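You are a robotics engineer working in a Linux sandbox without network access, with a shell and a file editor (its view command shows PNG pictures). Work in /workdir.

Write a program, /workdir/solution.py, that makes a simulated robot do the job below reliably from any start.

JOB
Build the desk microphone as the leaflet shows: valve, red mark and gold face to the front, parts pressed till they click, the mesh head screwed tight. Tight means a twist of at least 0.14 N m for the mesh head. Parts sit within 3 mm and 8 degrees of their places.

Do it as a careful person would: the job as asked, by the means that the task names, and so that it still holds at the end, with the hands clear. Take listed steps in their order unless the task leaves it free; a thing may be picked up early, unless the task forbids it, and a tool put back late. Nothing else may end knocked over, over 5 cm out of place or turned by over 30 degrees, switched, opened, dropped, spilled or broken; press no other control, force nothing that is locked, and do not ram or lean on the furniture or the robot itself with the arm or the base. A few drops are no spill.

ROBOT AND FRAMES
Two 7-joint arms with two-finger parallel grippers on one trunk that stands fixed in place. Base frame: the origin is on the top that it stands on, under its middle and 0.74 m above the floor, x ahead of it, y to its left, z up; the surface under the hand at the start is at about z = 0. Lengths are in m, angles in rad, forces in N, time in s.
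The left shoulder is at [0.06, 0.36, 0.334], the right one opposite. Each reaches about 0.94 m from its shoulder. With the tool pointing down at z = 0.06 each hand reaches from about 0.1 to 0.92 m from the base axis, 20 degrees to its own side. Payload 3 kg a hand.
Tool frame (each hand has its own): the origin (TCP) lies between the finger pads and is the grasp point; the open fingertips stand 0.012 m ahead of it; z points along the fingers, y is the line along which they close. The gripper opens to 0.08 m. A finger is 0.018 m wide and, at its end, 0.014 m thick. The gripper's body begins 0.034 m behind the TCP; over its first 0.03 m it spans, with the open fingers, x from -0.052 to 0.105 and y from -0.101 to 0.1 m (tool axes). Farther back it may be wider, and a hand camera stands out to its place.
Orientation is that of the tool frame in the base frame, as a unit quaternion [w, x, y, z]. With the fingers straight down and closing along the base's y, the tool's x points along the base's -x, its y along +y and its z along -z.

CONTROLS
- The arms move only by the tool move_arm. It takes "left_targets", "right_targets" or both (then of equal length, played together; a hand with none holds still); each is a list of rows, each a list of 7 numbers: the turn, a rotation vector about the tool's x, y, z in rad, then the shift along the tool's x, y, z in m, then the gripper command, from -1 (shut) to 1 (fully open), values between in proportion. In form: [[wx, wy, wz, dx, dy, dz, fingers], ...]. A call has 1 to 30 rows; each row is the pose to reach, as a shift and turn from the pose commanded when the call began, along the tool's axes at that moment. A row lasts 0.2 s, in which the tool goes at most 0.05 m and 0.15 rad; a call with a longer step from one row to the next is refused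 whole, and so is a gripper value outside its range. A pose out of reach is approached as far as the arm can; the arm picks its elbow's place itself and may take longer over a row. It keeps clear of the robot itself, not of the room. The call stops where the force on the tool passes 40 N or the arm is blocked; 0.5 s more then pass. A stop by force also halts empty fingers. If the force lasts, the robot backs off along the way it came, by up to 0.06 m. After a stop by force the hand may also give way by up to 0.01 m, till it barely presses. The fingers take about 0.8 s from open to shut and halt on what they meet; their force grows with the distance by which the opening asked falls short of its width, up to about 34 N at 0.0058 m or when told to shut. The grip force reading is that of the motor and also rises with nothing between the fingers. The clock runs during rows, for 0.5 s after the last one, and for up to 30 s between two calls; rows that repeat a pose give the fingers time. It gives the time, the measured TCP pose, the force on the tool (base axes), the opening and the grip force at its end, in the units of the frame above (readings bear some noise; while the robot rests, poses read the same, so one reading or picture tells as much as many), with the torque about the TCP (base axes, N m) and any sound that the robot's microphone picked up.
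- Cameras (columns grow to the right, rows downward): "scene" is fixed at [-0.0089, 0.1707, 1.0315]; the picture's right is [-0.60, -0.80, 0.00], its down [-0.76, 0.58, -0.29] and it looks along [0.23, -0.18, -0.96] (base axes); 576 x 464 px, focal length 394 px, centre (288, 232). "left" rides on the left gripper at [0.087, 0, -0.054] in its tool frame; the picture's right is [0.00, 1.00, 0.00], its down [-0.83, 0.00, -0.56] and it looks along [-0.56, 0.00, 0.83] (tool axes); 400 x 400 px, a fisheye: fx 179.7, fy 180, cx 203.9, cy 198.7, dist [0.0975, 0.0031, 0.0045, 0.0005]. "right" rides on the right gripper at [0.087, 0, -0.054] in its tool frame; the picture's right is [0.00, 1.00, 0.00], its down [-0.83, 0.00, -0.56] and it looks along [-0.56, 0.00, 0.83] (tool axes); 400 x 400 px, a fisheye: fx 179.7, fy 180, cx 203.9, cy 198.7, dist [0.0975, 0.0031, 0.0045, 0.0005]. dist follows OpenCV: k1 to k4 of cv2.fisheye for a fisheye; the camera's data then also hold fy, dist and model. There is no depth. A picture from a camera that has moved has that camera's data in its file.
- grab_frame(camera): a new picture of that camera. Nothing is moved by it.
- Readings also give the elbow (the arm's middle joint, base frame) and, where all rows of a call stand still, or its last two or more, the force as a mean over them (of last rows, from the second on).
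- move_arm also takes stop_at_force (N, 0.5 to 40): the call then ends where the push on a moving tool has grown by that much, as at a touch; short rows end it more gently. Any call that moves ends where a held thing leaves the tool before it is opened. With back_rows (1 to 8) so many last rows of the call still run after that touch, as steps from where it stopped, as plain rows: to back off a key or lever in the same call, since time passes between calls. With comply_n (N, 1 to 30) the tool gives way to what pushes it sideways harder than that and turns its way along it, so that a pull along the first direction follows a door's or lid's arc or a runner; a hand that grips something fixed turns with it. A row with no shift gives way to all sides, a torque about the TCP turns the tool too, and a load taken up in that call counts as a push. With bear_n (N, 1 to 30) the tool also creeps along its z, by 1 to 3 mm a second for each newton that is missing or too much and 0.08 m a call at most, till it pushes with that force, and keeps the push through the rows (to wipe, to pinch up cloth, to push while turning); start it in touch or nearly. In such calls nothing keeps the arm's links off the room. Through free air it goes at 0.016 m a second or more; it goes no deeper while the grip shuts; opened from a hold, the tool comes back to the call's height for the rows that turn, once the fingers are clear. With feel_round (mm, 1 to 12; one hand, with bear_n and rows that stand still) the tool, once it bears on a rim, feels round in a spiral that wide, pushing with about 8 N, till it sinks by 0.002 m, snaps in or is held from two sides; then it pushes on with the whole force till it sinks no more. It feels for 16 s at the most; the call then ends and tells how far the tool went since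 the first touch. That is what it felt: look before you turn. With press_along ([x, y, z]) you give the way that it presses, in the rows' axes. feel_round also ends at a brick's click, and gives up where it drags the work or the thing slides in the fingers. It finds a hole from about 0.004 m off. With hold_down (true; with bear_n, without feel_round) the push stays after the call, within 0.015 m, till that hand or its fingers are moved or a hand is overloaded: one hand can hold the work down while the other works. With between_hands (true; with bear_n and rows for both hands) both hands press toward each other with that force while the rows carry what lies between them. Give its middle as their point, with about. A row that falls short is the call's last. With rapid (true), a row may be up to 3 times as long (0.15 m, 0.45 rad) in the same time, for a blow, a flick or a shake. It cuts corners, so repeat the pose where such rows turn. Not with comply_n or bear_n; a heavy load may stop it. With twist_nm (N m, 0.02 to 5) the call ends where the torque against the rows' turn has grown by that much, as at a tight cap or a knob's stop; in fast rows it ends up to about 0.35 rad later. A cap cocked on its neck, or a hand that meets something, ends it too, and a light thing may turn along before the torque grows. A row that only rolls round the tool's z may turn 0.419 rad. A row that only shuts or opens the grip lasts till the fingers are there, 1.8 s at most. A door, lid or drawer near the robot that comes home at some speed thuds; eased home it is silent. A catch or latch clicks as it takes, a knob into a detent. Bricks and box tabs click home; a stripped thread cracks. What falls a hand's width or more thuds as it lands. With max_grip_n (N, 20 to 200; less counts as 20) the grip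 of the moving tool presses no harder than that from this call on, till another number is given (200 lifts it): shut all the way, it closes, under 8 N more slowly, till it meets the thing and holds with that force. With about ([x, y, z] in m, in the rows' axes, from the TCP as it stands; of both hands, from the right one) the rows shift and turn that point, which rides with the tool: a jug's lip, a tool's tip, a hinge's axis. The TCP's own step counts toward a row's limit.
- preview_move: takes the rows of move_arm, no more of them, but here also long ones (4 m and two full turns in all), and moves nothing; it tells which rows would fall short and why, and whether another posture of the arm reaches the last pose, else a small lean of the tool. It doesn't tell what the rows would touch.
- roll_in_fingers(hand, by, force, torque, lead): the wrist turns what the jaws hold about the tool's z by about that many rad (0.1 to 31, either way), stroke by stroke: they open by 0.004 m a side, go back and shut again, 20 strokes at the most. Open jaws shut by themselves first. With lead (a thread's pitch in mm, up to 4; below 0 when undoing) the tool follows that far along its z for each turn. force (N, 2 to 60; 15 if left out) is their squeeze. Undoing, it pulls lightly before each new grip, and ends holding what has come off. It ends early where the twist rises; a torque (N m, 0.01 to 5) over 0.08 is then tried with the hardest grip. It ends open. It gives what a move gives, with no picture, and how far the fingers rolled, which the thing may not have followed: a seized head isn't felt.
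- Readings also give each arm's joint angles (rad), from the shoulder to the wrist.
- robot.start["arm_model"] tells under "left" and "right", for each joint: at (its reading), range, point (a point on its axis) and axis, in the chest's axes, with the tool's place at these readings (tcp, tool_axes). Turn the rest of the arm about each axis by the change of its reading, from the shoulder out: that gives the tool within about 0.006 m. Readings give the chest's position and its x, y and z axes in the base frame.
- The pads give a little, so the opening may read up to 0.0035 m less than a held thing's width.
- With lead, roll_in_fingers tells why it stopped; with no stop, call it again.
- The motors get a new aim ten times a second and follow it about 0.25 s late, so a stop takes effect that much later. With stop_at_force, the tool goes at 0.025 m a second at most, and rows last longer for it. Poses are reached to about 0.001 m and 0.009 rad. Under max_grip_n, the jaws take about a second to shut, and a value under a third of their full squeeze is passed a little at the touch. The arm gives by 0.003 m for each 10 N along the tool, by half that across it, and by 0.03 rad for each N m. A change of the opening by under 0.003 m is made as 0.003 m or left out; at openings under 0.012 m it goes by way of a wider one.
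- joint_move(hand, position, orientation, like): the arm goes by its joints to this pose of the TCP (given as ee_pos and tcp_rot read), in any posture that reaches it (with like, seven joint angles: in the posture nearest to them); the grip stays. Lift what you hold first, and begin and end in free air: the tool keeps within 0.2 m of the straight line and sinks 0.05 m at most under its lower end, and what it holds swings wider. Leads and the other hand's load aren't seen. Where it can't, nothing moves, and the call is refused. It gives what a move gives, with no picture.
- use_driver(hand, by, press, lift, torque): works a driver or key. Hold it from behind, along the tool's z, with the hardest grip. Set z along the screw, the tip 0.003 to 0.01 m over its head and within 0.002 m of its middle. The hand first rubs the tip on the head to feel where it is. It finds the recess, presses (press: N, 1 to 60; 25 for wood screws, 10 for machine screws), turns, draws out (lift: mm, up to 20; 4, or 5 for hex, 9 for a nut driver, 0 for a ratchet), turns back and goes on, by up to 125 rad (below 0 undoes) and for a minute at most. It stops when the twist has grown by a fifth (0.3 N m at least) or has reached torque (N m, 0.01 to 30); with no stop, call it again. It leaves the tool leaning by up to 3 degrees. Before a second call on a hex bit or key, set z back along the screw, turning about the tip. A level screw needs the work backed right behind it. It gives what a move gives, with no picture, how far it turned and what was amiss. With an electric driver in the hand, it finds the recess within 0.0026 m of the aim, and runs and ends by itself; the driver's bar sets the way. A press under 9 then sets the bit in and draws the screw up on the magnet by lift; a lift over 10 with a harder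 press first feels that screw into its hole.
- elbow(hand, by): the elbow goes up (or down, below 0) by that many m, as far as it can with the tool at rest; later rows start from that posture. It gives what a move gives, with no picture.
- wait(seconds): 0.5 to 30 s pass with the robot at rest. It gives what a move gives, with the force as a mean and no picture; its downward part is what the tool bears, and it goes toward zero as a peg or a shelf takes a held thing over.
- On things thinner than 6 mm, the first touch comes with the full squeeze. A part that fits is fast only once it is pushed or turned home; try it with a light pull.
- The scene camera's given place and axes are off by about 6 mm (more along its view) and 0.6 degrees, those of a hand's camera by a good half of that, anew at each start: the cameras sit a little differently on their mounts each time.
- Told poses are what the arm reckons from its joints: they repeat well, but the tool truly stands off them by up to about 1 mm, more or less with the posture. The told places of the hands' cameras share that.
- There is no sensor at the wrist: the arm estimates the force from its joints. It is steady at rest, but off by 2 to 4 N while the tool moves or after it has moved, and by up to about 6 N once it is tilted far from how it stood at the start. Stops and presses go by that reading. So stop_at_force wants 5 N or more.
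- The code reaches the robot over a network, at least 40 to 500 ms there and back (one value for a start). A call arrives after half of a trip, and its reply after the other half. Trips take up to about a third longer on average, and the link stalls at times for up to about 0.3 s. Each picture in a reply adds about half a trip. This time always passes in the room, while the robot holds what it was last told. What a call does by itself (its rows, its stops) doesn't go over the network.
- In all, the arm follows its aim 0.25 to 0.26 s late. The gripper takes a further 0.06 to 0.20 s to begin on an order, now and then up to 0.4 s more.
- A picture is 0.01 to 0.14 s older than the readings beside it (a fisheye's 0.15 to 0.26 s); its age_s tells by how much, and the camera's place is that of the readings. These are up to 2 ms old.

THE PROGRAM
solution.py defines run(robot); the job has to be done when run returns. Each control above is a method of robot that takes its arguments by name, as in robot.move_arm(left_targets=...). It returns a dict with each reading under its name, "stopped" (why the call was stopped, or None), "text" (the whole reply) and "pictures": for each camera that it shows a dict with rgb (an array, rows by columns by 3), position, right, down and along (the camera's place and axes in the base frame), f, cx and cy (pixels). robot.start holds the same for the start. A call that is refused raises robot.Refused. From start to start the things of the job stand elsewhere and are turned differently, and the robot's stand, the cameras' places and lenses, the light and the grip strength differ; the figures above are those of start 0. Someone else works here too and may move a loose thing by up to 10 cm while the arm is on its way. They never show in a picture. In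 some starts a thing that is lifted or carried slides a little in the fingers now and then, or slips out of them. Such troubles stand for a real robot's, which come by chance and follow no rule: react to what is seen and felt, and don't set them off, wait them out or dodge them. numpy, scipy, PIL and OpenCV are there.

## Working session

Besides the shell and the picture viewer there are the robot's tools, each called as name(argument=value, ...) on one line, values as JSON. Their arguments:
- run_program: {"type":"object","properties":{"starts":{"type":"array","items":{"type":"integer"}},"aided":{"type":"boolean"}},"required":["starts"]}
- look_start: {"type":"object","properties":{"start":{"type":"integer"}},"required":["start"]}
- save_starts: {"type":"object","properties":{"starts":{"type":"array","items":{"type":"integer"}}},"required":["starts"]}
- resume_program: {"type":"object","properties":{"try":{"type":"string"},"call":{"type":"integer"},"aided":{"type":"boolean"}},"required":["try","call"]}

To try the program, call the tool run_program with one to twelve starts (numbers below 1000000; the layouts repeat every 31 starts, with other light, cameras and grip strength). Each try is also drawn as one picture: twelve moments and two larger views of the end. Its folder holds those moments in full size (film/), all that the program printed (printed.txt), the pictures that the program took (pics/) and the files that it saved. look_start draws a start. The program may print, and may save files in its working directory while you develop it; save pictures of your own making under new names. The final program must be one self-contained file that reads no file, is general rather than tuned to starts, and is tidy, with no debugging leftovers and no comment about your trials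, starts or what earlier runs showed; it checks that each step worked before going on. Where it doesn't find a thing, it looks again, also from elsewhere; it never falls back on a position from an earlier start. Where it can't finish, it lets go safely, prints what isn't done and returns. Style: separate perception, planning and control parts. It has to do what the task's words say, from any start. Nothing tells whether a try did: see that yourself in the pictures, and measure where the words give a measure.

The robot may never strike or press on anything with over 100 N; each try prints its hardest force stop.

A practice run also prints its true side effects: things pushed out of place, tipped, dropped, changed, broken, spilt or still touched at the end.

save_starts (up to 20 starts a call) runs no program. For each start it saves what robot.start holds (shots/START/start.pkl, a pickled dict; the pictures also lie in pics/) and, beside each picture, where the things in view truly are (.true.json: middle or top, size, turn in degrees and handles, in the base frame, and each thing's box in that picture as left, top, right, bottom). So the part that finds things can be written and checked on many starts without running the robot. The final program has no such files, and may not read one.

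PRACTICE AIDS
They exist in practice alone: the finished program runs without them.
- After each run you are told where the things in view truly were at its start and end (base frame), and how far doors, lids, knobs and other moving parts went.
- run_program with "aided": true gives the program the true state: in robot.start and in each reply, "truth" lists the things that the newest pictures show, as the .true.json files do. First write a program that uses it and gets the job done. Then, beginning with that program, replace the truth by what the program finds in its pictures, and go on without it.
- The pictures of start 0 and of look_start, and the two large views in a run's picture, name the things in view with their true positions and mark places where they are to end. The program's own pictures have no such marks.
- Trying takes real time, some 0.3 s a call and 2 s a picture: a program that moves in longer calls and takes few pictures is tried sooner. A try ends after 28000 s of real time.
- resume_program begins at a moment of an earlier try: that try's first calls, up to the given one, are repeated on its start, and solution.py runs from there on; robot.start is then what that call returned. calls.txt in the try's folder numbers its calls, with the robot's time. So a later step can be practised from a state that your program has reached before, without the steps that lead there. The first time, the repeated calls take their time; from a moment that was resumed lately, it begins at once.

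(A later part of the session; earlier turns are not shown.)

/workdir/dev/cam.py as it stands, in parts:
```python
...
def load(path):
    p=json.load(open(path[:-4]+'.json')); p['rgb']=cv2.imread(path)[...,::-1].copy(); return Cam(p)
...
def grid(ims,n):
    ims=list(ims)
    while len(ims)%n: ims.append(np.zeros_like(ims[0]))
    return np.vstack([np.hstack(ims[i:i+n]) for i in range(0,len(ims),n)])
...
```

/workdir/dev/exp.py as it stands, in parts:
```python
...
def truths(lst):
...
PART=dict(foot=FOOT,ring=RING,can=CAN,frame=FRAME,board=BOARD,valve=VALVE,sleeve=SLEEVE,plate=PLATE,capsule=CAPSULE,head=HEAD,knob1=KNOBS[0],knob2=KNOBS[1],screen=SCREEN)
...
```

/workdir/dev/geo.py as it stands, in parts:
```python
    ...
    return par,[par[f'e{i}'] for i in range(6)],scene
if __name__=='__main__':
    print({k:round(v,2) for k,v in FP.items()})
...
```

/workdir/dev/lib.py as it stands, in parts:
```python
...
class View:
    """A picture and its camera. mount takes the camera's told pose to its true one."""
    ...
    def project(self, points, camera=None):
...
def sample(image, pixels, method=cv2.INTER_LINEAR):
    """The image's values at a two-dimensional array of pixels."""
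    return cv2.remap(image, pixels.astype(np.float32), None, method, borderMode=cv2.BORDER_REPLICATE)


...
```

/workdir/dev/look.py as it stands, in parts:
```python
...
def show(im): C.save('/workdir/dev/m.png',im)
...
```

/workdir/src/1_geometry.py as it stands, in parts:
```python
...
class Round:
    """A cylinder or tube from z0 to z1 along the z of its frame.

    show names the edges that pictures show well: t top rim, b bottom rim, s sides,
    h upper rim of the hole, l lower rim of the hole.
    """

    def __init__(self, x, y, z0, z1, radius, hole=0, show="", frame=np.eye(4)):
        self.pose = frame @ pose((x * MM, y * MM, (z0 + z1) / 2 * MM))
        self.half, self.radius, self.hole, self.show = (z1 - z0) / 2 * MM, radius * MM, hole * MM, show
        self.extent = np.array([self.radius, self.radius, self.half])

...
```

```bash
cd /workdir; cat src/4_planning.py
```

```text
# ======================================================================================
# Planning
# ======================================================================================

# The right arm as (offset, rise, twist) for each joint; the left arm is its mirror image.
LINKS = ((0, 0.333, 0), (0, 0, -90), (0, 0.316, 90), (0.0825, 0, 90),
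         (-0.0825, 0.384, -90), (0, 0, 90), (0.088, 0, 90))
JOINT_SIGNS = np.array([1, 1, 1, -1, 1, -1, 1])
JOINT_ZEROS = np.array([0, 0, 0, 0, 0, math.pi, math.pi / 4])
JOINT_RANGES = np.array([(-2.862, 2.862), (-1.728, 1.728), (-2.862, 2.862), (0.105, 3.037),
                         (-2.862, 2.862), (-0.576, 3.124), (-3.648, 2.077)])
JOINT_RESERVE = 0.1
ARM_BASE = pose((0.06, -0.36, 0.001))
FLANGE_TO_TOOL = pose((0, 0, 0.207), (0, 0, 0.75 * math.pi))
MIRROR = np.diag([1.0, -1.0, 1.0, 1.0])
TOOL = 8  # index of the tool among an arm's frames

# Balls (x, y, z, radius) that fill each link, in its frame.
LINK_BALLS = (
    ((0, 0, 50, 72), (-80, 0, 40, 70), (0, 0, 100, 62)),
    ((0, -70, 0, 60), (0, -30, 0, 60), (0, -20, -60, 60), (0, 0, -120, 58), (0, 0, -170, 56)),
    ((0, 0, 30, 60), (0, 0, 70, 60), (0, -60, 20, 60), (0, -120, 0, 58), (0, -170, 0, 56)),
    ((0, 0, -60, 55), (0, 0, -100, 57), (40, 20, -30, 55), (82, 60, 0, 52), (82, 20, 0, 55)),
    ((0, 0, 20, 55), (0, 0, 60, 52), (-40, 30, 20, 55), (-82, 95, 0, 57), (-82, 60, 0, 55)),
    ((0, 40, 0, 50), (0, 80, 0, 50), (0, 0, -220, 57), (0, 40, -180, 45), (0, 70, -140, 35),
     (0, 85, -100, 33), (0, 90, -60, 35)),
    ((0, 0, 10, 50), (45, 0, 0, 45), (88, 35, 0, 47), (88, -10, 0, 47)),
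    ((0, 0, 75, 46), (30, 30, 80, 25), (50, 50, 85, 20)),
)
GRIPPER_BALLS = (
    [(x, y, -46, 12) for x in (-9, 9) for y in range(-90, 91, 18)]
    + [(0, y, -76, 25) for y in (-77, -55, 55, 77)] + [(0, y, -80, 30) for y in (-26, 0, 26)]
    + [(-41, y, z, 12) for y in (-11, 11) for z in (-50, -68)]
    + [(88, 0, -58, 20), (62, 0, -72, 8), (44, 0, -79, 8)]
)
MAST = Body([Round(0, 0, 0, 85, 45), Round(-15, 0, 0, 1100, 22, frame=pose(turn=(0, -0.1, 0)))])
MAST_BRACKET = Body([Block(-15, 0, 87, 105, 170, 54)])

REST_POSTURE = np.array([0.6, -0.35, -0.6, 1.55, 0.0, 1.7, 0.0])  # high above the bench
EASY_POSTURE = np.array([0.9, 0.0, 0.0, 2.3, 0.0, 0.8, 0.0])
POSTURE_WEIGHTS = np.array([0.5, 0.5, 0.7, 0.1, 0.7, 0.2, 0.15])
AMPLE = 0.02  # more slack than this is no better
FAR = 0.04


def other_hand(hand):
    return HANDS[1 - HANDS.index(hand)]


def link_pose(index, angle):
    offset, rise, twist = LINKS[index]
    ct, st = math.cos(math.radians(twist)), math.sin(math.radians(twist))
    c, s, one = np.cos(angle), np.sin(angle), np.ones_like(angle)
    rows = ((c, -s, 0 * one, offset * one), (s * ct, c * ct, -st * one, -rise * st * one),
            (s * st, c * st, ct * one, rise * ct * one), (0 * one, 0 * one, 0 * one, one))
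    return np.stack([np.stack(row, -1) for row in rows], -2)


def arm_frames(hand, joints):
    """Poses of the base, the seven links and the tool, for one posture or many."""
    angles = np.asarray(joints) * JOINT_SIGNS + JOINT_ZEROS
    frames = [np.broadcast_to(ARM_BASE, angles.shape[:-1] + (4, 4))]
    for index in range(7):
        frames.append(frames[-1] @ link_pose(index, angles[..., index]))
    frames = np.stack(frames + [frames[-1] @ FLANGE_TO_TOOL], -3)
    if hand == "left":
        frames = MIRROR @ frames
        frames[..., TOOL, :, :] = frames[..., TOOL, :, :] @ MIRROR
    return frames


def postures(hand, tool, step=0.12):
    """Postures that reach a tool pose, on four branches for each angle of the last joint.

    The order is the same for every pose; rows that are out of reach hold NaN.
    """
    tool = MIRROR @ tool @ MIRROR if hand == "left" else tool
    low, high = JOINT_RANGES[:, 0] + JOINT_RESERVE, JOINT_RANGES[:, 1] - JOINT_RESERVE
    q7 = np.arange(low[6] + 0.01, high[6], step) + JOINT_ZEROS[6]
    wrist = tool @ inverse(FLANGE_TO_TOOL) @ inverse(link_pose(6, q7))
    shoulder = ARM_BASE[:3, 3] + UP * LINKS[0][1]
    span = np.einsum("nji,nj->ni", wrist[:, :3, :3], shoulder - wrist[:, :3, 3])
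    bend, upper, fore = LINKS[3][0], LINKS[2][1], LINKS[4][1]
    first, second = math.hypot(upper, bend), math.hypot(fore, bend)
    found = []
    with np.errstate(invalid="ignore"):
        q4 = (-math.atan2(bend, upper) - math.atan2(bend, fore)
              - np.arccos((length(span) ** 2 - first ** 2 - second ** 2) / (2 * first * second)))
        across = bend - bend * np.cos(q4) - upper * np.sin(q4)
        along = bend * np.sin(q4) - upper * np.cos(q4) - fore
        roll = np.arcsin(span[:, 2] / across)
        for q5 in (roll, math.pi - roll):
            q6 = np.arctan2(along, across * np.cos(q5)) - np.arctan2(span[:, 1], span[:, 0])
            lower = link_pose(3, q4) @ link_pose(4, q5) @ link_pose(5, q6)
            turn = wrist[:, :3, :3] @ lower[:, :3, :3].transpose(0, 2, 1)
            for sign in (1, -1):
                q1 = np.arctan2(sign * turn[:, 1, 2], sign * turn[:, 0, 2])
                q3 = np.arctan2(sign * turn[:, 2, 1], -sign * turn[:, 2, 0])
                found.append(np.stack([q1, sign * np.arccos(turn[:, 2, 2]), q3, q4, q5, q6, q7], 1))
    middle = JOINT_RANGES.mean(1)
    joints = middle + wrapped((np.vstack(found) - JOINT_ZEROS) * JOINT_SIGNS - middle)
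    joints[~((joints > low) & (joints < high)).all(1)] = np.nan
    return joints


def tool_balls(gap):
    """Balls (in metres) that fill the gripper, opened by gap."""
    side = gap / 2 / MM
    fingers = [(x, sign * (side + out), z, radius) for sign in (1, -1) for x, out, z, radius in
               ((-2, 7, 5, 7), (2, 7, 5, 7), (0, 8, -7, 9), (0, 14, -20, 11), (0, 14, -31, 12))]
    return np.array(GRIPPER_BALLS + fingers) * MM


def filling_balls(body):
    """Balls that fill a body's solids roughly, in the axes that its pose is given in."""
    balls = []
    for solid in body.solids:
        half = solid.extent
        radius = max(min(half), 3 * MM)
        steps = [np.linspace(-1, 1, math.ceil(max(h - radius, 0) / radius * 1.5) + 1) * max(h - radius, 0)
                 for h in half]
        centres = np.stack(np.meshgrid(*steps), -1).reshape(-1, 3)
        centres = centres[solid.distance(carried(solid.pose, centres)) < -0.8 * min(min(half), radius)]
        balls.append(np.column_stack([carried(body.pose @ solid.pose, centres), np.full(len(centres), radius)]))
    return np.vstack(balls)


ARM_BALLS = np.array([ball for balls in LINK_BALLS for ball in balls]) * MM
BALL_LINKS = np.array([link for link, balls in enumerate(LINK_BALLS) for _ in balls])


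def arm_centres(frames):
    local = np.column_stack([ARM_BALLS[:, :3], np.ones(len(ARM_BALLS))])
    return np.einsum("...kij,kj->...ki", frames[..., BALL_LINKS, :3, :], local)


def gap_between(centres, radii, other_centres, other_radii):
    """The least distance between two sets of balls, for each posture."""
    other_centres = np.broadcast_to(other_centres, centres.shape[:-2] + other_centres.shape[-2:])
    square = ((centres ** 2).sum(-1)[..., None] + (other_centres ** 2).sum(-1)[..., None, :]
              - 2 * centres @ np.swapaxes(other_centres, -1, -2))
    return (np.sqrt(np.maximum(square, 0)) - radii[:, None] - other_radii).min((-1, -2))


class Space:
    """What one arm has to keep clear of. Slack is the distance left beyond the safety margins."""

    def __init__(self, hand, obstacles, other_joints, gap, load=None):
        self.hand, self.obstacles = hand, obstacles
        self.bounds = np.array([body.bounds() for body in obstacles])
        self.tool = tool_balls(gap)
        self.load = np.zeros((0, 4)) if load is None else filling_balls(load)
        frames = arm_frames(other_hand(hand), other_joints)
        other_tool = tool_balls(0.08)[::3]
        self.other_centres = np.vstack([arm_centres(frames), carried(frames[TOOL], other_tool[:, :3])])
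        self.other_radii = np.concatenate([ARM_BALLS[:, 3], other_tool[:, 3] + 0.01])

    def distance(self, centres, radii):
        """The balls' least distance from the obstacles, for each posture; far ones are left out."""
        least = np.full(centres.shape[:-2], FAR)
        low, high = (centres - radii[:, None]).min((0, 1)), (centres + radii[:, None]).max((0, 1))
        near = length(np.maximum(np.maximum(self.bounds[:, 0] - high, low - self.bounds[:, 1]), 0)) < FAR
        for index in np.flatnonzero(near):
            least = np.minimum(least, (self.obstacles[index].distance(centres) - radii).min(-1))
        return least

    def tool_slack(self, tools):
        """Slack of the gripper and its load alone, for tool poses."""
        balls = np.vstack([self.tool, self.load])
        centres = np.einsum("nij,kj->nki", tools[:, :3, :3], balls[:, :3]) + tools[:, None, :3, 3]
        radii, body = balls[:, 3], slice(0, len(GRIPPER_BALLS))
        return np.min([self.distance(centres, radii) - 0.003,
                       (centres[:, body, 2] - radii[body]).min(-1) - 0.004,
                       (MAST.distance(centres) - radii).min(-1) - 0.004,
                       (MAST_BRACKET.distance(centres) - radii).min(-1) + 0.001], 0)

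    def arm_slack(self, joints):
        """Slack of the links against the room, and of the whole arm against the robot."""
        frames = arm_frames(self.hand, joints)
        centres, radii = arm_centres(frames), ARM_BALLS[:, 3]
        tools, balls = frames[:, TOOL], np.vstack([self.tool, self.load])
        gripper = np.einsum("nij,kj->nki", tools[:, :3, :3], balls[:, :3]) + tools[:, None, :3, 3]
        moving, outer, inner, fore = BALL_LINKS >= 3, BALL_LINKS >= 5, BALL_LINKS <= 2, BALL_LINKS == 5
        return np.min([
            self.distance(centres[:, moving], radii[moving]) - 0.015,
            (centres[:, moving, 2] - radii[moving]).min(-1) - 0.02,
            (MAST.distance(centres[:, moving]) - radii[moving]).min(-1) - 0.008,
            (MAST_BRACKET.distance(centres[:, moving]) - radii[moving]).min(-1) - 0.004,
            gap_between(centres[:, moving], radii[moving], self.other_centres, self.other_radii) - 0.012,
            gap_between(gripper, balls[:, 3], self.other_centres, self.other_radii) - 0.012,
            gap_between(centres[:, outer], radii[outer], centres[:, inner], radii[inner]) - 0.012,
            gap_between(gripper, balls[:, 3], centres[:, inner], radii[inner]) - 0.012,
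            gap_between(gripper, balls[:, 3], centres[:, fore], radii[fore]) - 0.002], 0)

    def slack(self, joints):
        joints = np.atleast_2d(joints)
        tools = arm_frames(self.hand, joints)[:, TOOL]
        slack = np.minimum(self.arm_slack(joints), self.tool_slack(tools))
        balls = np.vstack([self.tool, self.load])
        lowest = (tools[:, 2, :3] @ balls[:, :3].T + tools[:, 2, 3:] - balls[:, 3]).min(-1)
        return np.minimum(slack, lowest - 0.01)

    def stroke(self, tools, near=None):
        """The best posture to begin a straight move through tool poses: (cost, slack, posture)."""
        joints = np.stack([postures(self.hand, tool) for tool in tools])
        smooth = np.abs(np.diff(joints, axis=0)).max((0, 2), initial=0) < 0.5
        joints = joints[:, smooth & ~np.isnan(joints).any((0, 2))]
        if not joints.shape[1]:
            return math.inf, -math.inf, None
        slack = self.arm_slack(joints.reshape(-1, 7)).reshape(joints.shape[:2]).min(0)
        reserve = np.minimum(joints - JOINT_RANGES[:, 0], JOINT_RANGES[:, 1] - joints).min((0, 2))
        cost = (slack_cost(slack) + 0.25 * np.abs(joints[0] - EASY_POSTURE) @ POSTURE_WEIGHTS
                + 2 * np.maximum(0.35 - reserve, 0))
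        if near is not None:
            cost += 0.1 * np.abs(joints[0] - near).sum(1)
        best = cost.argmin()
        return cost[best], slack[best], joints[0, best]

    def passable(self, start, goal, least):
        count = max(2, math.ceil(np.abs(goal - start).max() / 0.03))
        line = start + np.linspace(0, 1, count + 1)[:, None] * (goal - start)
        from_ends = np.minimum(np.abs(line - start).max(1), np.abs(line - goal).max(1))
        return bool((self.slack(line) >= least + np.minimum(0.04 * from_ends, 0.008)).all())

    def route(self, start, goal):
        """Postures that lead from start to goal by straight joint moves, or None."""
        least = min(0.0, *self.slack([start, goal])) - 0.001
        if self.passable(start, goal, least):
            return [goal]
        random = np.random.default_rng(0)
        trees = [[(start, None)], [(goal, None)]]
        low, high = JOINT_RANGES[:, 0] + JOINT_RESERVE, JOINT_RANGES[:, 1] - JOINT_RESERVE
        for attempt in range(400):
            grown, facing = trees[attempt % 2], trees[1 - attempt % 2]
            if attempt < 16:
                aim = self.lifted(grown[0][0], 0.04 * (1 + attempt // 2))
            else:
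                aim = grown[random.integers(len(grown))][0] + random.normal(0, random.uniform(0.1, 0.6), 7)
            if aim is None or self.slack(aim := np.clip(aim, low, high))[0] < 0.005:
                continue
            parent = min(grown, key=lambda node: length(node[0] - aim))
            if not self.passable(parent[0], aim, least):
                continue
            grown.append((aim, parent))
            for partner in sorted(facing, key=lambda node: length(node[0] - aim))[:2]:
                if self.passable(aim, partner[0], least):
                    ends = (grown[-1], partner) if attempt % 2 == 0 else (partner, grown[-1])
                    return self.shortened(lineage(ends[0])[::-1] + lineage(ends[1]), least)[1:]
        return None

    def lifted(self, joints, height):
        """The nearest posture that has the tool so much higher."""
        options = postures(self.hand, raised(arm_frames(self.hand, joints)[TOOL], height), 0.04)
        options = options[~np.isnan(options).any(1)]
        return options[length(options - joints).argmin()] if len(options) else None

    def shortened(self, path, least):
        short = [0]
        while short[-1] < len(path) - 1:
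            here = short[-1]
            short.append(next((k for k in range(len(path) - 1, here + 1, -1)
                               if self.passable(path[here], path[k], least)), here + 1))
        return [path[k] for k in short]


def lineage(node):
    return [node[0]] + (lineage(node[1]) if node[1] else [])


def slack_cost(slack):
    shortfall = np.maximum(AMPLE - slack, 0) / AMPLE
    return 2 * shortfall ** 2 + np.where(slack < 0, 10 * shortfall, 0)


def direct_legs(hand, start, goal):
    """Splits a straight joint move into legs on which the tool stays near its own straight line."""
    share = np.linspace(0, 1, 13)[:, None]
    track = arm_frames(hand, start + share * (goal - start))[:, TOOL, :3, 3]
    bow = length(track - track[0] - share * (track[-1] - track[0])).max()
    sag = min(track[0, 2], track[-1, 2]) - track[:, 2].min()
    if bow < 0.12 and sag < 0.03:
        return [goal]
    middle = (start + goal) / 2
    return direct_legs(hand, start, middle) + direct_legs(hand, middle, goal)


def tool_pose(position, yaw, pitch=0.0):
    """Fingers down, the camera trailing the heading yaw; pitch swings the fingers toward that heading."""
    return pose(position, (0, 0, yaw)) @ pose(turn=(0, math.pi - pitch, 0))


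PITCHES = tuple(math.radians(angle) for angle in (0, 10, -10, 20, -20, 30, -30, -40))
HOVER = 0.012  # a carried part waits this far above where it first meets its place


@dataclass
class Stroke:
    """A straight way down: from a posture at some height to the tool pose low."""
    low: np.ndarray
    height: float
    posture: np.ndarray
    cost: float
    slack: float


def pick_opening(part):
    return min(0.08, (part.width + 16) * MM)


def release_opening(part):
    return min(0.08, (part.width + 10) * MM)


def grip_pose(part, heading, pitch):
    """The tool in the part's frame. A leaning finger is raised so that its tip gets no lower."""
    dip = 12 * math.cos(pitch) + 9 * abs(math.sin(pitch)) - 12
    return tool_pose(np.array(part.grip) * MM + UP * max(dip, 0) * MM, math.radians(heading), pitch)


def best_stroke(space, low, height, near=None):
    tools = np.array([raised(low, height * share) for share in (1, 0.66, 0.33, 0)])
    tool_slack = space.tool_slack(tools).min()
    if tool_slack < -0.003:
        return Stroke(low, height, None, math.inf, tool_slack)
    cost, arm_slack, posture = space.stroke(tools[[0, 3]] if height < 0.1 else tools, near)
    if arm_slack < -0.003:
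        return Stroke(low, height, None, math.inf, arm_slack)
    return Stroke(low, height, posture, cost + float(slack_cost(tool_slack)), min(tool_slack, arm_slack))


def plan_transfer(part, source, target, source_space, target_space, heights, pitches=PITCHES):
    """The best pair of strokes to take a part at source and set it at target: (cost, take, set)."""
    best = (math.inf, None, None)
    for pitch in pitches:
        grips = [grip_pose(part, heading, pitch) for heading in part.headings]
        takes = [best_stroke(source_space, source @ grip, heights[0]) for grip in grips]
        if min(take.cost for take in takes) >= best[0]:
            continue
        sets = [best_stroke(target_space, target @ grip, heights[1]) for grip in grips]
        pairs = zip(takes, sets) if part.keyed else [[min(s, key=lambda s: s.cost) for s in (takes, sets)]]
        for take, set_down in pairs:
            cost = take.cost + set_down.cost + 3 * pitch ** 2
            if cost < best[0]:
                best = (cost, take, set_down)
    return best
```

```bash
cd /workdir; cat dev/exp.py; cat dev/look.py
```

```text
"helpers for experiments"
import sys, pickle, time, os
sys.path.insert(0,'/workdir/dev')
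from lib import *
np.set_printoptions(precision=4,suppress=True,linewidth=170)
SHORT={'microphone foot':'foot','damper ring':'ring','green amplifier board':'board','body sleeve':'sleeve','transformer can':'can','microphone frame':'frame','glass valve':'valve','head plate':'plate','gold capsule':'capsule','mesh head':'head','cream knob':'knob','pop screen':'screen','microphone leaflet':'leaflet'}
def truths(lst):
    out={}
    for t in lst:
        n=SHORT.get(t['name'])
        if not n: continue
        if n=='knob': n='knob2' if 'knob1' in out else 'knob1'
        out[n]=standing(t['centre'][0],t['centre'][1],math.radians(t['yaw']+90),t['foot_top_z'][0])
    if 'board' in out and abs(out['board'][0,3]-0.32)<0.004: out['board'][0,3]-=0.004
    return out
HULL=dict(foot=[Block(0,0,0,28,125,152),Round(12,0,28,50,10),Block(-47,0,28,44,16,16),Round(-40,54,28,44,6),Round(-40,-54,28,44,6),Round(38,54,28,37,6)],
 ring=[Round(0,0,0,10,25)],can=[Round(0,0,0,32,15)],frame=[Round(0,0,0,22,27),Block(8,0,22,82,8,46)],board=[Block(0,0,0,56,8,40)],valve=[Round(0,0,0,46,9.5)],
 sleeve=[Round(0,0,0,70,27)],plate=[Round(0,0,0,21,27)],capsule=[Block(0,0,0,49,12,32)],head=[Round(0,0,0,63,27)],knob1=[Round(0,0,0,17,11)],knob2=[Round(0,0,0,17,11)],
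 screen=[Block(0,0,0,102,10,10),Block(0,0,102,172,10,70)],
 leaflet=[Block(0,0,0,300,6,420,frame=pose((-0.0965,0,0),(0,math.radians(28),0))),Block(70,0,0,265,50,420)])
PART=dict(foot=FOOT,ring=RING,can=CAN,frame=FRAME,board=BOARD,valve=VALVE,sleeve=SLEEVE,plate=PLATE,capsule=CAPSULE,head=HEAD,knob1=KNOBS[0],knob2=KNOBS[1],screen=SCREEN)
HULL.update({k:v.solids for k,v in PART.items()})
def room(P):
    s=P['valve'][1,3]+0.275 if 'valve' in P else 0
    return [Body([b],standing(0,s)) for b in[Block(315,-305,0,20,48,260),Block(400,-760,0,1500,1500,200),Block(830,0,0,1500,200,2000),Round(255,443,0,70,68),Block(300,650,0,200,400,200),Block(600,620,0,270,300,300)]]
CAM=pose((0.087,0,-0.054)); CAM[:3,:3]=np.array([[0,1,0],[-0.829,0,-0.559],[-0.559,0,0.829]]).T
def look_pose(target,dist,heading,tilt,ahead=math.radians(15)):
    "camera looks along heading, tilt from straight down; target 'ahead' off the tool z"
    d=np.array([math.cos(heading)*math.sin(tilt),math.sin(heading)*math.sin(tilt),-math.cos(tilt)])
    T=tool_pose((0,0,0),heading,tilt-ahead); T[:3,3]=np.array(target)-d*dist-T[:3,:3]@CAM[:3,3]; return T
class Dev(Rig):
    def __init__(s,robot,P):
        super().__init__(robot); s.P=P; s.room=room(P); s.shots=[]; s.calls=0; s.done=[]; s.load={h:None for h in HANDS}
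    def call(s,control,**a):
        r=super().call(control,**a); s.calls+=1
        if r.get('stopped'): print('  stop:',r['stopped'][:75] if 'commanded' in r['stopped'] else r['stopped'])
        return r
    def space(s,h,skip=(),gap=None):
        obs=s.room+[Body(HULL[n],T) for n,T in s.P.items() if n not in skip]
        o=other_hand(h)
        if s.load[o] is not None: obs.append(Body(s.load[o].solids,s.arms[o].aim@s.load[o].pose))
        return Space(h,obs,s.arms[o].joints,s.arms[h].opening if gap is None else gap,s.load[h])
    def goq(s,h,q):
        t=time.time(); path=s.space(h).route(s.arms[h].joints,q)
        if path is None: print('no route'); return False
        if time.time()-t>1: print('route',len(path),round(time.time()-t,1))
        try: st=s.arms[h].follow(path)
        except s.robot.Refused as e: print('refused',e); return False
        if np.abs(s.arms[h].joints-q).max()>0.2: print('posture off',s.arms[h].joints-q)
        return not st
    def go(s,h,tools,skip=(),least=-0.002):
        tools=[tools] if np.ndim(tools)==2 else tools
        sp=s.space(h,skip); c,sl,q=sp.stroke(tools,s.arms[h].joints); ts=s.space(h).tool_slack(np.array(tools[:1]))[0]
        if q is None or min(sl,ts)<least: print('unreachable',h,tools[0][:3,3],sl,ts); return False
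        return s.goq(h,q)
    def rest(s,h): return s.goq(h,REST_POSTURE)
    def snap(s,h,name):
        s.call('wait',seconds=0.5); pic=s.picture(h); s.calls+=1; s.shots.append(dict(name=name,hand=h,pic=dict(pic),tools={k:s.arms[k].tool for k in HANDS},gaps={k:s.arms[k].gap for k in HANDS})); s.dump(); return pic
    def dump(s): pickle.dump(s.shots,open('shots.pkl','wb'))
    def rep(s,h,tag=''):
        a=s.arms[h]; r=s.readings
        print('%-14s'%tag,'t %.1f'%r['time'],'pos',(a.tool[:3,3]*1000).round(1),'F',a.force,'M',r[h+'_moment'],'gap %.1f'%(a.gap*1000),'grip',r[h+'_finger_force'],[l[:330] for l in r['text'].split('\n') if not l.startswith(('left','right','time','chest','stop'))])
def views_of(S,idx,mount=np.eye(4)):
    return [View(S[i]['pic'],mount,[Body(gripper_solids(S[i]['gaps'][S[i]['hand']]),S[i]['tools'][S[i]['hand']])]) for i in idx]
MOUNT=freedom(.004,.004,.004,.007,.007,.007)
def calibrate(S,idx,T):
    f=fit(views_of(S,idx),Body(FOOT.solids[:1],T),freedom(.003,.003,yaw=.03),MOUNT,(12,8,6,4,3))
    g=fit(views_of(S,idx,f.mount),FOOT.at(f.pose),freedom(.003,.003,yaw=.03),MOUNT,(3,2,1.5,1.5)); g.mount=f.mount@g.mount
    return g
def ps(T): return '%s %s'%((T[:3,3]*1000).round(2),np.degrees(turn_of(T)).round(2))

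def state_save(d,name): pickle.dump(dict(P=d.P,M=d.M,foot=d.foot,calls=d.calls),open(name+'.pkl','wb'))
def assemble(d,n,grip=200,press=(8,11,14,17,20,23,26)):
    part=PART[n]; P=d.P; print('-----',n,'call',d.calls); res=[]
    seat=P['foot']@pose(np.array(part.seat)*MM); hs=(0.05,part.entry*MM+0.03)
    for h in HANDS:
        a=Space(h,d.room+[Body(HULL[m],T) for m,T in P.items()],REST_POSTURE,pick_opening(part))
        b=Space(h,d.room+[Body(HULL[m],T) for m,T in P.items() if m!=n],REST_POSTURE,release_opening(part))
        res.append((*plan_transfer(part,P[n],seat,a,b,hs),h))
    c,tk,st,h=min(res,key=lambda r:r[0]); a=d.arms[h]; o=other_hand(h)
    print(h,'pitch %.0f'%-math.degrees(math.asin(tk.low[2,0])),'heading %.0f %.0f'%(math.degrees(yaw_of(tk.low))+180,math.degrees(yaw_of(st.low))+180))
    if np.abs(d.arms[o].joints-REST_POSTURE).max()>0.2: d.rest(o)
    a.fingers(pick_opening(part)); d.goq(h,tk.posture); d.snap(h,n+' hover')
    v=views_of(d.shots,[-1],d.M[h])
    f=fit(v,part.at(P[n]),freedom(.002,.002,yaw=0.02*part.keyed)); print('lying',ps(P[n]),'fit',ps(f.pose),round(f.support,2),f.count)
    src=f.pose if f.support>0.6 and length(f.pose[:3,3]-P[n][:3,3])<0.002 and n!='board' else P[n]
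    G=src@inverse(P[n])@tk.low
    a.move(raised(G,0.02),0.1); a.move(G,0.04,stop_at_force=10); d.rep(h,'down'); held=inverse(a.tool)@src
    a.fingers(0,max_grip_n=grip); d.rep(h,'grip')
    if part.keyed is False: held[1,3]=0
    a.move(raised(G,tk.height),0.06); d.rep(h,'lift')
    nominal=inverse(G)@src; held=nominal.copy()
    d.load[h]=part.at(held); del P[n]; d.snap(h,n+' held')
    d.goq(h,st.posture); d.snap(h,n+' over')
    def aim():
        v=views_of(d.shots,[-1],d.M[h]); v[0].blockers+=[Body(HULL[m],T) for m,T in P.items() if m in d.done]+[part.at(a.tool@held)]
        f=fit(v,FOOT.at(P['foot']),freedom(.002,.002,.001,yaw=0.02)); print('foot',ps(f.pose),round(f.support,2),f.count)
        return f.pose
    F=aim(); low=F@inverse(P['foot'])@st.low
    a.move(raised(low,part.entry*MM+0.005),0.06); d.snap(h,n+' near'); aim()
    print('expect z',low[2,3]*1000)
    a.move(raised(low,-0.006),0.008,stop_at_force=6); d.rep(h,'touch')
    down=(a.aim[:3,:3].T@-UP).tolist()
    if a.tool[2,3]-low[2,3]>0.004 and n!='head' and 'snap' not in d.readings['text']:
        a.play([a.aim],bear_n=9,feel_round=3,press_along=down); a.aim=a.tool; d.rep(h,'feel')
        if a.tool[2,3]-low[2,3]>0.004: a.move(raised(a.aim,low[2,3]-a.aim[2,3]-0.006),0.025,stop_at_force=7); d.rep(h,'touch2')
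    for F in press:
        if 'snap' in d.readings['text']: break
        a.play([a.aim]*5,bear_n=F,press_along=down,comply_n=3); a.aim=a.tool; d.rep(h,'bear %d'%F)
    print('above seat %.1f'%((a.tool[2,3]-low[2,3])*1000))
    d.snap(h,n+' in')
    a.fingers(release_opening(part)); d.load[h]=None; P[n]=seat; d.done.append(n); d.rep(h,'open')
    a.move(raised(a.aim,st.height+0.02),0.1); d.snap(h,n+' after'); pickle.dump(P,open(n+'.pkl','wb'))
from exp import *
import cam as C
def virt(v,target,half,n=420,up=UP,bodies=(),g=0.7,ticks=True):
    "perspective view from the camera toward target; plane through target, scale in mm"
    target=np.array(target,float); d=unit(target-v.eye); L=length(target-v.eye); r=unit(np.cross(d,up)); dn=np.cross(d,r); s=2*half/n
    j,i=np.meshgrid(np.arange(n)-(n-1)/2,np.arange(n)-(n-1)/2)
    im=sample(v.rgb,v.project(target+j[...,None]*r*s+i[...,None]*dn*s),cv2.INTER_CUBIC); im=np.clip(np.maximum(im,0)**g*265,0,255).astype(np.uint8)
    for b in bodies:
        P=carried(b.pose,v.outline(b,2.5)[0]) if isinstance(b,Body) else np.atleast_2d(b)
        q=P-v.eye; q=q*(L/(q@d))[:,None]; uv=np.stack([q@r,q@dn],1)/s+(n-1)/2
        for p in uv: cv2.circle(im,tuple((p*16).astype(int)),16,(255,0,0),-1,cv2.LINE_AA,4)
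    return im
def ortho(v,o,ex,ey,w,h,k=8,g=0.7):
    "picture warped on a plane; o origin (m), ex, ey unit axes, w=(lo,hi), h=(lo,hi) in mm; ey up"
    X,Y=np.meshgrid(np.arange(w[0]*k,w[1]*k)/k,np.arange(h[1]*k,h[0]*k,-1)/k)
    im=sample(v.rgb,v.project(np.array(o)+X[...,None]*np.array(ex)*MM+Y[...,None]*np.array(ey)*MM),cv2.INTER_CUBIC); im=np.clip(np.maximum(im,0)**g*265,0,255).astype(np.uint8)
    for x in range(-(-w[0]//5)*5,w[1],5):
        u=int((x-w[0])*k); cv2.line(im,(u,0),(u,8),(255,0,0),1); cv2.putText(im,str(x),(u-8,20),0,0.36,(255,0,0),1)
        for y in range(-(-h[0]//5)*5,h[1],5): cv2.circle(im,(u,int((h[1]-y)*k)),1,(255,0,0),-1)
    for y in range(-(-h[0]//5)*5,h[1],5):
        u=int((h[1]-y)*k); cv2.line(im,(0,u),(8,u),(255,0,0),1); cv2.putText(im,str(y),(10,u+4),0,0.36,(255,0,0),1)
    return im
def side(v,T,w,h,k=8,g=0.7):
    "vertical plane through the axis of pose T, facing the camera"
    ex=unit(np.cross(T[:3,3]-v.eye,T[:3,2])); return ortho(v,T[:3,3],ex,T[:3,2],w,h,k,g)
def row(ims):
    H=max(i.shape[0] for i in ims); return np.hstack([np.pad(i,((0,H-i.shape[0]),(0,4),(0,0))) for i in ims])
def col(ims):
    W=max(i.shape[1] for i in ims); return np.vstack([np.pad(i,((0,4),(0,W-i.shape[1]),(0,0))) for i in ims])
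def show(im): C.save('/workdir/dev/m.png',im)
def run_views(run,cal,T):
    S=pickle.load(open(f'/workdir/runs/{run}/shots.pkl','rb')); M={}
    for h,idx in cal.items(): M[h]=calibrate(S,idx,T).mount
    return S,[views_of(S,[i],M.get(s['hand'],np.eye(4)))[0] for i,s in enumerate(S)],M
```

```bash
cd /workdir; cat runs/013_start9/printed.txt | cut -c1-260 | head -60; cat shots/0/pics/000_scene.true.json | head -c 2500; cat shots/0/pics/000_scene.json; cat dev/cam.py
```

```text
    [('foot', -91.0, 0.025), ('sleeve', -121.0, 0.091), ('frame', -92.0, 0.079), ('plate', -92.0, 0.131), ('head', -89.0, 0.167)]
  stop: the twist at the wrist rose to the torque asked for
roll 0.05      t 508.4 pos [259.4 -82.5 176.5] F [ 0.3  0.1 -0.2] M [0.05, -0.05, -0.08] gap 66.3 grip 0.0 ['fingers rolled: 0.314', 'strokes: 2']
    [('foot', -91.0, 0.025), ('sleeve', -121.0, 0.091), ('frame', -92.0, 0.079), ('plate', -92.0, 0.131), ('head', -112.0, 0.167)]
  stop: the twist at the wrist rose to the torque asked for
roll 0.10      t 528.5 pos [259.4 -82.5 176.4] F [-0.2  0.1  0.2] M [0.08, -0.15, -0.12] gap 66.6 grip 0.0 ['fingers rolled: 0.035', 'strokes: 2']
    [('foot', -91.0, 0.025), ('sleeve', -121.0, 0.091), ('frame', -92.0, 0.079), ('plate', -92.0, 0.131), ('head', -119.0, 0.167)]
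  stop: the twist at the wrist rose to the torque asked for
roll 0.14      t 548.6 pos [259.1 -82.6 176.3] F [0.8 0.2 0.1] M [0.06, -0.08, -0.13] gap 67.0 grip 0.1 ['fingers rolled: 0.035', 'strokes: 2']
    [('foot', -91.0, 0.025), ('sleeve', -121.0, 0.091), ('frame', -92.0, 0.079), ('plate', -92.0, 0.131), ('head', -125.0, 0.167)]
  stop: the twist at the wrist rose to the torque asked for
roll 0.20      t 562.9 pos [259.1 -82.5 176.2] F [-0.3 -0.1 -0.1] M [-0.02, -0.22, -0.08] gap 68.0 grip 0.0 ['fingers rolled: 0.035', 'strokes: 2']
    [('foot', -91.0, 0.025), ('sleeve', -121.0, 0.091), ('frame', -92.0, 0.079), ('plate', -92.0, 0.131), ('head', -132.0, 0.167)]
  stop: the twist at the wrist rose to the torque asked for
roll 0.25      t 576.6 pos [260.1 -82.3 176. ] F [-0.8  0.6  1.1] M [-0.08, -0.14, 0.08] gap 67.3 grip 0.0 ['fingers rolled: 0.035', 'strokes: 2']
    [('foot', -91.0, 0.025), ('sleeve', -121.0, 0.091), ('frame', -92.0, 0.079), ('plate', -92.0, 0.131), ('head', -134.0, 0.167)]
  stop: the twist at the wrist rose to the torque asked for
roll 0.30      t 590.4 pos [260.3 -82.6 176.1] F [-0.4  0.9 -0.5] M [-0.12, -0.16, 0.02] gap 68.0 grip 0.1 ['fingers rolled: 0.035', 'strokes: 2']
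    [('foot', -92.0, 0.025), ('sleeve', -122.0, 0.091), ('frame', -92.0, 0.079), ('plate', -92.0, 0.131), ('head', -134.0, 0.167)]
  stop: the twist at the wrist rose to the torque asked for
roll 0.35      t 604.3 pos [260.5 -82.8 176.1] F [-0.5 -0.3  0.8] M [0.09, -0.02, -0.13] gap 68.0 grip 0.0 ['fingers rolled: 0.017', 'strokes: 2']
    [('foot', -92.0, 0.025), ('sleeve', -122.0, 0.091), ('frame', -92.0, 0.079), ('plate', -93.0, 0.131), ('head', -136.0, 0.167)]
  stop: the twist at the wrist rose to the torque asked for
roll 0.40      t 618.1 pos [261.3 -83.1 175.7] F [-0.6  0.9  0. ] M [-0.15, -0.26, -0.09] gap 67.3 grip 0.0 ['fingers rolled: 0.017', 'strokes: 2']
    [('foot', -92.0, 0.025), ('sleeve', -122.0, 0.091), ('frame', -93.0, 0.079), ('plate', -93.0, 0.131), ('head', -136.0, 0.167)]
  stop: the twist at the wrist rose to the torque asked for
roll 0.50      t 632.6 pos [261.  -84.1 176.1] F [0.1 0.4 0.8] M [-0.02, 0.03, -0.1] gap 67.7 grip 0.0 ['fingers rolled: 0.14', 'strokes: 2']
    [('foot', -93.0, 0.025), ('sleeve', -122.0, 0.091), ('frame', -93.0, 0.079), ('plate', -93.0, 0.131), ('head', -137.0, 0.167)]
  stop: the twist at the wrist rose to the torque asked for
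roll 0.60      t 654.3 pos [260.9 -81.9 176.1] F [-0.9  0.4  0.2] M [0.01, -0.1, -0.12] gap 67.0 grip 0.1 ['fingers rolled: 0.14', 'strokes: 2']
    [('foot', -93.0, 0.025), ('sleeve', -123.0, 0.091), ('frame', -94.0, 0.079), ('plate', -94.0, 0.131), ('head', -137.0, 0.167)]
  stop: it has come off its thread and is still held
roll 0.80      t 661.7 pos [260.6 -82.7 176.5] F [0.6 0.6 0.1] M [-0.06, -0.14, -0.08] gap 53.0 grip 20.0 ['heard: pop', 'fingers rolled: 0.716', 'strokes: 1']
    [('foot', -96.0, 0.025), ('sleeve', -125.0, 0.091), ('frame', -96.0, 0.079), ('plate', -99.0, 0.131), ('head', -143.0, 0.167)]
roll 1.00      t 684.1 pos [260.6 -82.1 176.4] F [0.3 0.6 0.1] M [-0.02, -0.04, -0.1] gap 67.3 grip 0.1 ['fingers rolled: 2.007', 'strokes: 3']
    [('foot', -96.0, 0.025), ('sleeve', -130.0, 0.091), ('frame', -96.0, 0.079), ('plate', 146.0, 0.131), ('head', 101.0, 0.167)]
{"time_s": 0.0, "things": [{"name": "microphone foot", "centre": [0.274, -0.057, 0.025], "size": [0.152, 0.125, 0.05], "yaw": -102.0, "tilt": 0, "foot_top_z": [0.0, 0.05], "box": [261, 185, 330, 247]}, {"name": "damper ring", "centre": [0.155, 0.012, 0.005], "size": [0.05, 0.05, 0.01], "yaw": -91.0, "tilt": 0, "foot_top_z": [0.0, 0.01], "box": [293, 255, 312, 274]}, {"name": "green amplifier board", "centre": [0.32, -0.21, 0.036], "size": [0.04, 0.008, 0.056], "yaw": -90.0, "tilt": 3, "foot_top_z": [0.008, 0.064], "box": [323, 161, 335, 177]}, {"name": "body sleeve", "centre": [0.284, 0.291, 0.035], "size": [0.054, 0.054, 0.07], "yaw": -117.0, "tilt": 0, "foot_top_z": [0.0, 0.07], "box": [172, 275, 200, 300]}, {"name": "transformer can", "centre": [0.355, 0.098, 0.016], "size": [0.03, 0.03, 0.032], "yaw": -99.0, "tilt": 0, "foot_top_z": [0.0, 0.032], "box": [227, 219, 239, 233]}, {"name": "microphone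 frame", "centre": [0.089, -0.082, 0.041], "size": [0.054, 0.054, 0.082], "yaw": -71.0, "tilt": 0, "foot_top_z": [0.0, 0.082], "box": [335, 246, 356, 272]}, {"name": "glass valve", "centre": [0.315, -0.275, 0.038], "size": [0.019, 0.019, 0.046], "yaw": -90.0, "tilt": 0, "foot_top_z": [0.015, 0.061], "box": [343, 152, 351, 163]}, {"name": "head plate", "centre": [0.208, -0.268, 0.011], "size": [0.054, 0.054, 0.021], "yaw": -51.0, "tilt": 0, "foot_top_z": [0.0, 0.021], "box": [359, 181, 379, 199]}, {"name": "gold capsule", "centre": [0.315, -0.33, 0.037], "size": [0.032, 0.012, 0.049], "yaw": -90.0, "tilt": 0, "foot_top_z": [0.012, 0.061], "box": [357, 140, 368, 152]}, {"name": "mesh head", "centre": [0.121, 0.18, 0.032], "size": [0.054, 0.054, 0.063], "yaw": -54.0, "tilt": 0, "foot_top_z": [0.0, 0.063], "box": [248, 301, 270, 324]}, {"name": "cream knob", "centre": [0.183, 0.081, 0.009], "size": [0.022, 0.022, 0.017], "yaw": -75.0, "tilt": 0, "foot_top_z": [0.0, 0.017], "box": [271, 267, 280, 276]}, {"name": "cream knob", "centre": [0.214, 0.228, 0.009], "size": [0.022, 0.022, 0.017], "yaw": -123.0, "tilt": 0, "foot_top_z": [0.0, 0.017], "box": [219, 291, 229, 301]}, {"name": "pop screen", "centre": [0.315, -0.405, 0.091], "size": [0.07, 0.012, 0.172], "yaw": -90.0, "tilt": 0, "foot_top_z": [0.005, 0.177], "box": [378, 99, 401, 138]}, {"name": "microphone leaflet", "centre": [0.517, -0.006, 0.133], "size": [0.42, 0.193, 0.265], "yaw": -94.0, "tilt": 0, "foot_top_z": [0.0, 0.265], "box": [120, 54, 308, 229]}]}{"position": [-0.0089, 0.1707, 1.0315], "right": [-0.6032, -0.7976, 0.0], "down": [-0.7623, 0.5765, -0.2942], "along": [0.2346, -0.1774, -0.9558], "f": 394.3, "cx": 288.0, "cy": 232.0, "age_s": 0.094}import numpy as np, cv2, json, pickle
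class Cam:
    def __init__(s,p):
        s.rgb=p.get('rgb'); s.pos=np.array(p['position'],float)
        s.R=np.array([p['right'],p['down'],p['along']],float)
        u,_,vt=np.linalg.svd(s.R); s.R=u@vt
        s.f=p['f']; s.fy=p.get('fy',p['f']); s.cx=p['cx']; s.cy=p['cy']
        s.dist=np.array(p['dist']) if p.get('model')=='fisheye' else None
    def proj(s,P):
        P=np.asarray(P,float); q=(P-s.pos)@s.R.T
        if s.dist is None:
            return np.stack([s.cx+s.f*q[...,0]/q[...,2], s.cy+s.fy*q[...,1]/q[...,2]],-1)
        r=np.hypot(q[...,0],q[...,1])+1e-12; t=np.arctan2(r,q[...,2]); k=s.dist; t2=t*t
        td=t*(1+t2*(k[0]+t2*(k[1]+t2*(k[2]+t2*k[3]))))
        return np.stack([s.cx+s.f*td*q[...,0]/r, s.cy+s.fy*td*q[...,1]/r],-1)
    def ray(s,uv):
        uv=np.asarray(uv,float); x=(uv[...,0]-s.cx)/s.f; y=(uv[...,1]-s.cy)/s.fy
        if s.dist is None: d=np.stack([x,y,np.ones_like(x)],-1)
        else:
            td=np.hypot(x,y)+1e-12; t=td.copy(); k=s.dist
            for _ in range(12):
                t2=t*t; f=t*(1+t2*(k[0]+t2*(k[1]+t2*(k[2]+t2*k[3]))))-td
                t=t-f/(1+t2*(3*k[0]+t2*(5*k[1]+t2*(7*k[2]+t2*9*k[3]))))
            d=np.stack([np.sin(t)*x/td,np.sin(t)*y/td,np.cos(t)],-1)
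        d=d@s.R; return d/np.linalg.norm(d,axis=-1,keepdims=True)
    def onz(s,uv,z):
        d=s.ray(uv); t=(z-s.pos[2])/d[...,2]; return s.pos+d*t[...,None]
    def warp(s,o,ex,ey,w,h,interp=cv2.INTER_CUBIC):
        j,i=np.meshgrid(np.arange(w)-(w-1)/2,np.arange(h)-(h-1)/2)
        P=np.array(o)+j[...,None]*np.array(ex)+i[...,None]*np.array(ey)
        uv=s.proj(P).astype(np.float32)
        return cv2.remap(s.rgb,uv[...,0],uv[...,1],interp)
    def look(s,target,half,n=400,up=(0,0,1)):
        d=np.array(target)-s.pos; d/=np.linalg.norm(d)
        r=np.cross(d,up); r/=np.linalg.norm(r); dn=np.cross(d,r)
        return s.warp(target,r*2*half/n,dn*2*half/n,n,n)
def load(path):
    p=json.load(open(path[:-4]+'.json')); p['rgb']=cv2.imread(path)[...,::-1].copy(); return Cam(p)
def tri(cams,uvs):
    A=np.zeros((3,3)); b=np.zeros(3)
    for c,uv in zip(cams,uvs):
        d=c.ray(uv); M=np.eye(3)-np.outer(d,d); A+=M; b+=M@c.pos
    return np.linalg.solve(A,b)
def save(path,im): cv2.imwrite(path,np.ascontiguousarray(im[...,::-1]) if im.ndim==3 else im)
def grid(ims,n):
    ims=list(ims)
    while len(ims)%n: ims.append(np.zeros_like(ims[0]))
    return np.vstack([np.hstack(ims[i:i+n]) for i in range(0,len(ims),n)])
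def zoom(c,u0,v0,u1,v1,k,flip=False,g=0.7,tick=10):
    im=np.clip((c.rgb[v0:v1,u0:u1]/255.)**g*270,0,255).astype(np.uint8)
    im=cv2.resize(im,None,fx=k,fy=k,interpolation=cv2.INTER_CUBIC)
    for u in range(-(-u0//tick)*tick,u1,tick):
        x=int((u-u0+0.5)*k); cv2.line(im,(x,0),(x,8),(255,255,0),1); cv2.putText(im,str(u),(x-12,20),0,0.38,(255,255,0),1)
    for v in range(-(-v0//tick)*tick,v1,tick):
        y=int((v-v0+0.5)*k); cv2.line(im,(0,y),(8,y),(255,255,0),1); cv2.putText(im,str(v),(10,y+4),0,0.38,(255,255,0),1)
    return im
def lookdraw(c,target,half,n,polys,up=(0,0,1),g=0.7,col=(255,0,0)):
    "perspective view toward target with 3D polylines drawn"
    target=np.array(target,float); d=target-c.pos; L=np.linalg.norm(d); d/=L
    r=np.cross(d,up); r/=np.linalg.norm(r); dn=np.cross(d,r); s=2*half/n
    im=np.clip((c.warp(target,r*s,dn*s,n,n)/255.)**g*270,0,255).astype(np.uint8)
    for P in polys:
        q=np.asarray(P,float)-c.pos; q=q*(L/(q@d))[:,None]
        uv=np.stack([q@r,q@dn],1)/s+(n-1)/2
        if len(uv)==1: cv2.circle(im,tuple((uv[0]*16).astype(int)),16,col,-1,cv2.LINE_AA,4)
        else: cv2.polylines(im,[(uv*16).astype(np.int32)],False,col,1,cv2.LINE_AA,4)
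    return im
def circ(c,r,n=60):
    t=np.linspace(0,2*np.pi,n); return np.array(c)+r*np.stack([np.cos(t),np.sin(t),0*t],1)
def boxl(lo,hi):
    (a,b,c),(d,e,f)=lo,hi
    return [np.array([(a,b,z),(d,b,z),(d,e,z),(a,e,z),(a,b,z)]) for z in(c,f)]+[np.array([(x,y,c),(x,y,f)]) for x in(a,d) for y in(b,e)]
```

View /workdir/start0/pics/000_scene.png

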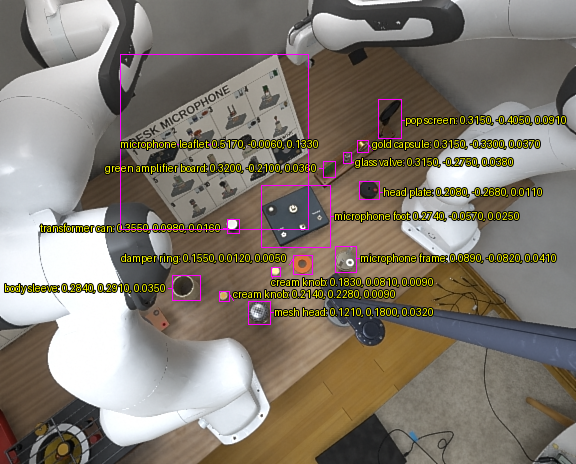

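```bash
cd /workdir; cat > dev/s1.py <<'E'
from look import *
import json
def start(n):
    S=pickle.load(open(f'/workdir/shots/{n}/start.pkl','rb'))
    T={}
    for c in ('scene','left','right'):
        for k,v in truths(json.load(open(f'/workdir/shots/{n}/pics/000_{c}.true.json'))['things']).items():
            if c=='scene' or not k.startswith('knob'): T.setdefault(k,v)
    return S,T
if __name__=='__main__':
    ims=[]
    for n in range(int(sys.argv[1]),int(sys.argv[2])):
        S,T=start(n); v=View(S['pictures']['scene'])
        X,Y=np.meshgrid(np.arange(640,-20,-2)*MM,np.arange(480,-560,-2)*MM,indexing='ij')
        im=(sample(v.rgb,v.project(np.stack([X,Y,0*X+0.01],-1)),cv2.INTER_CUBIC).clip(0,1)*255).astype(np.uint8)
        cv2.putText(im,str(n),(5,20),0,0.7,(255,0,0),2); ims.append(im)
        print(n,v.eye,v.focal,sorted(set(PART)-set(T)))
    show(C.grid(ims,3))
E
cd dev; python s1.py 0 12
```

```text
0 [-0.0089  0.1707  1.0315] [394.3 394.3] []
1 [-0.0557 -0.0372  1.032 ] [542.5 542.5] []
2 [-0.0494 -0.0035  1.0559] [477.7 477.7] []
3 [ 0.0082 -0.0074  1.0278] [465.9 465.9] []
4 [-0.0868  0.0836  1.063 ] [411.9 411.9] []
5 [-0.1767  0.0945  1.3971] [637.4 637.4] []
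6 [-0.0314 -0.0771  1.0871] [603.5 603.5] []
7 [-0.1373  0.0874  1.3996] [637.4 637.4] []
8 [-0.0011  0.0699  1.035 ] [416.9 416.9] []
9 [-0.071   0.1473  1.0245] [470.1 470.1] []
10 [ 0.0654 -0.0964  1.0489] [556.2 556.2] []
11 [-0.0336  0.0496  1.0054] [519.7 519.7] []
```

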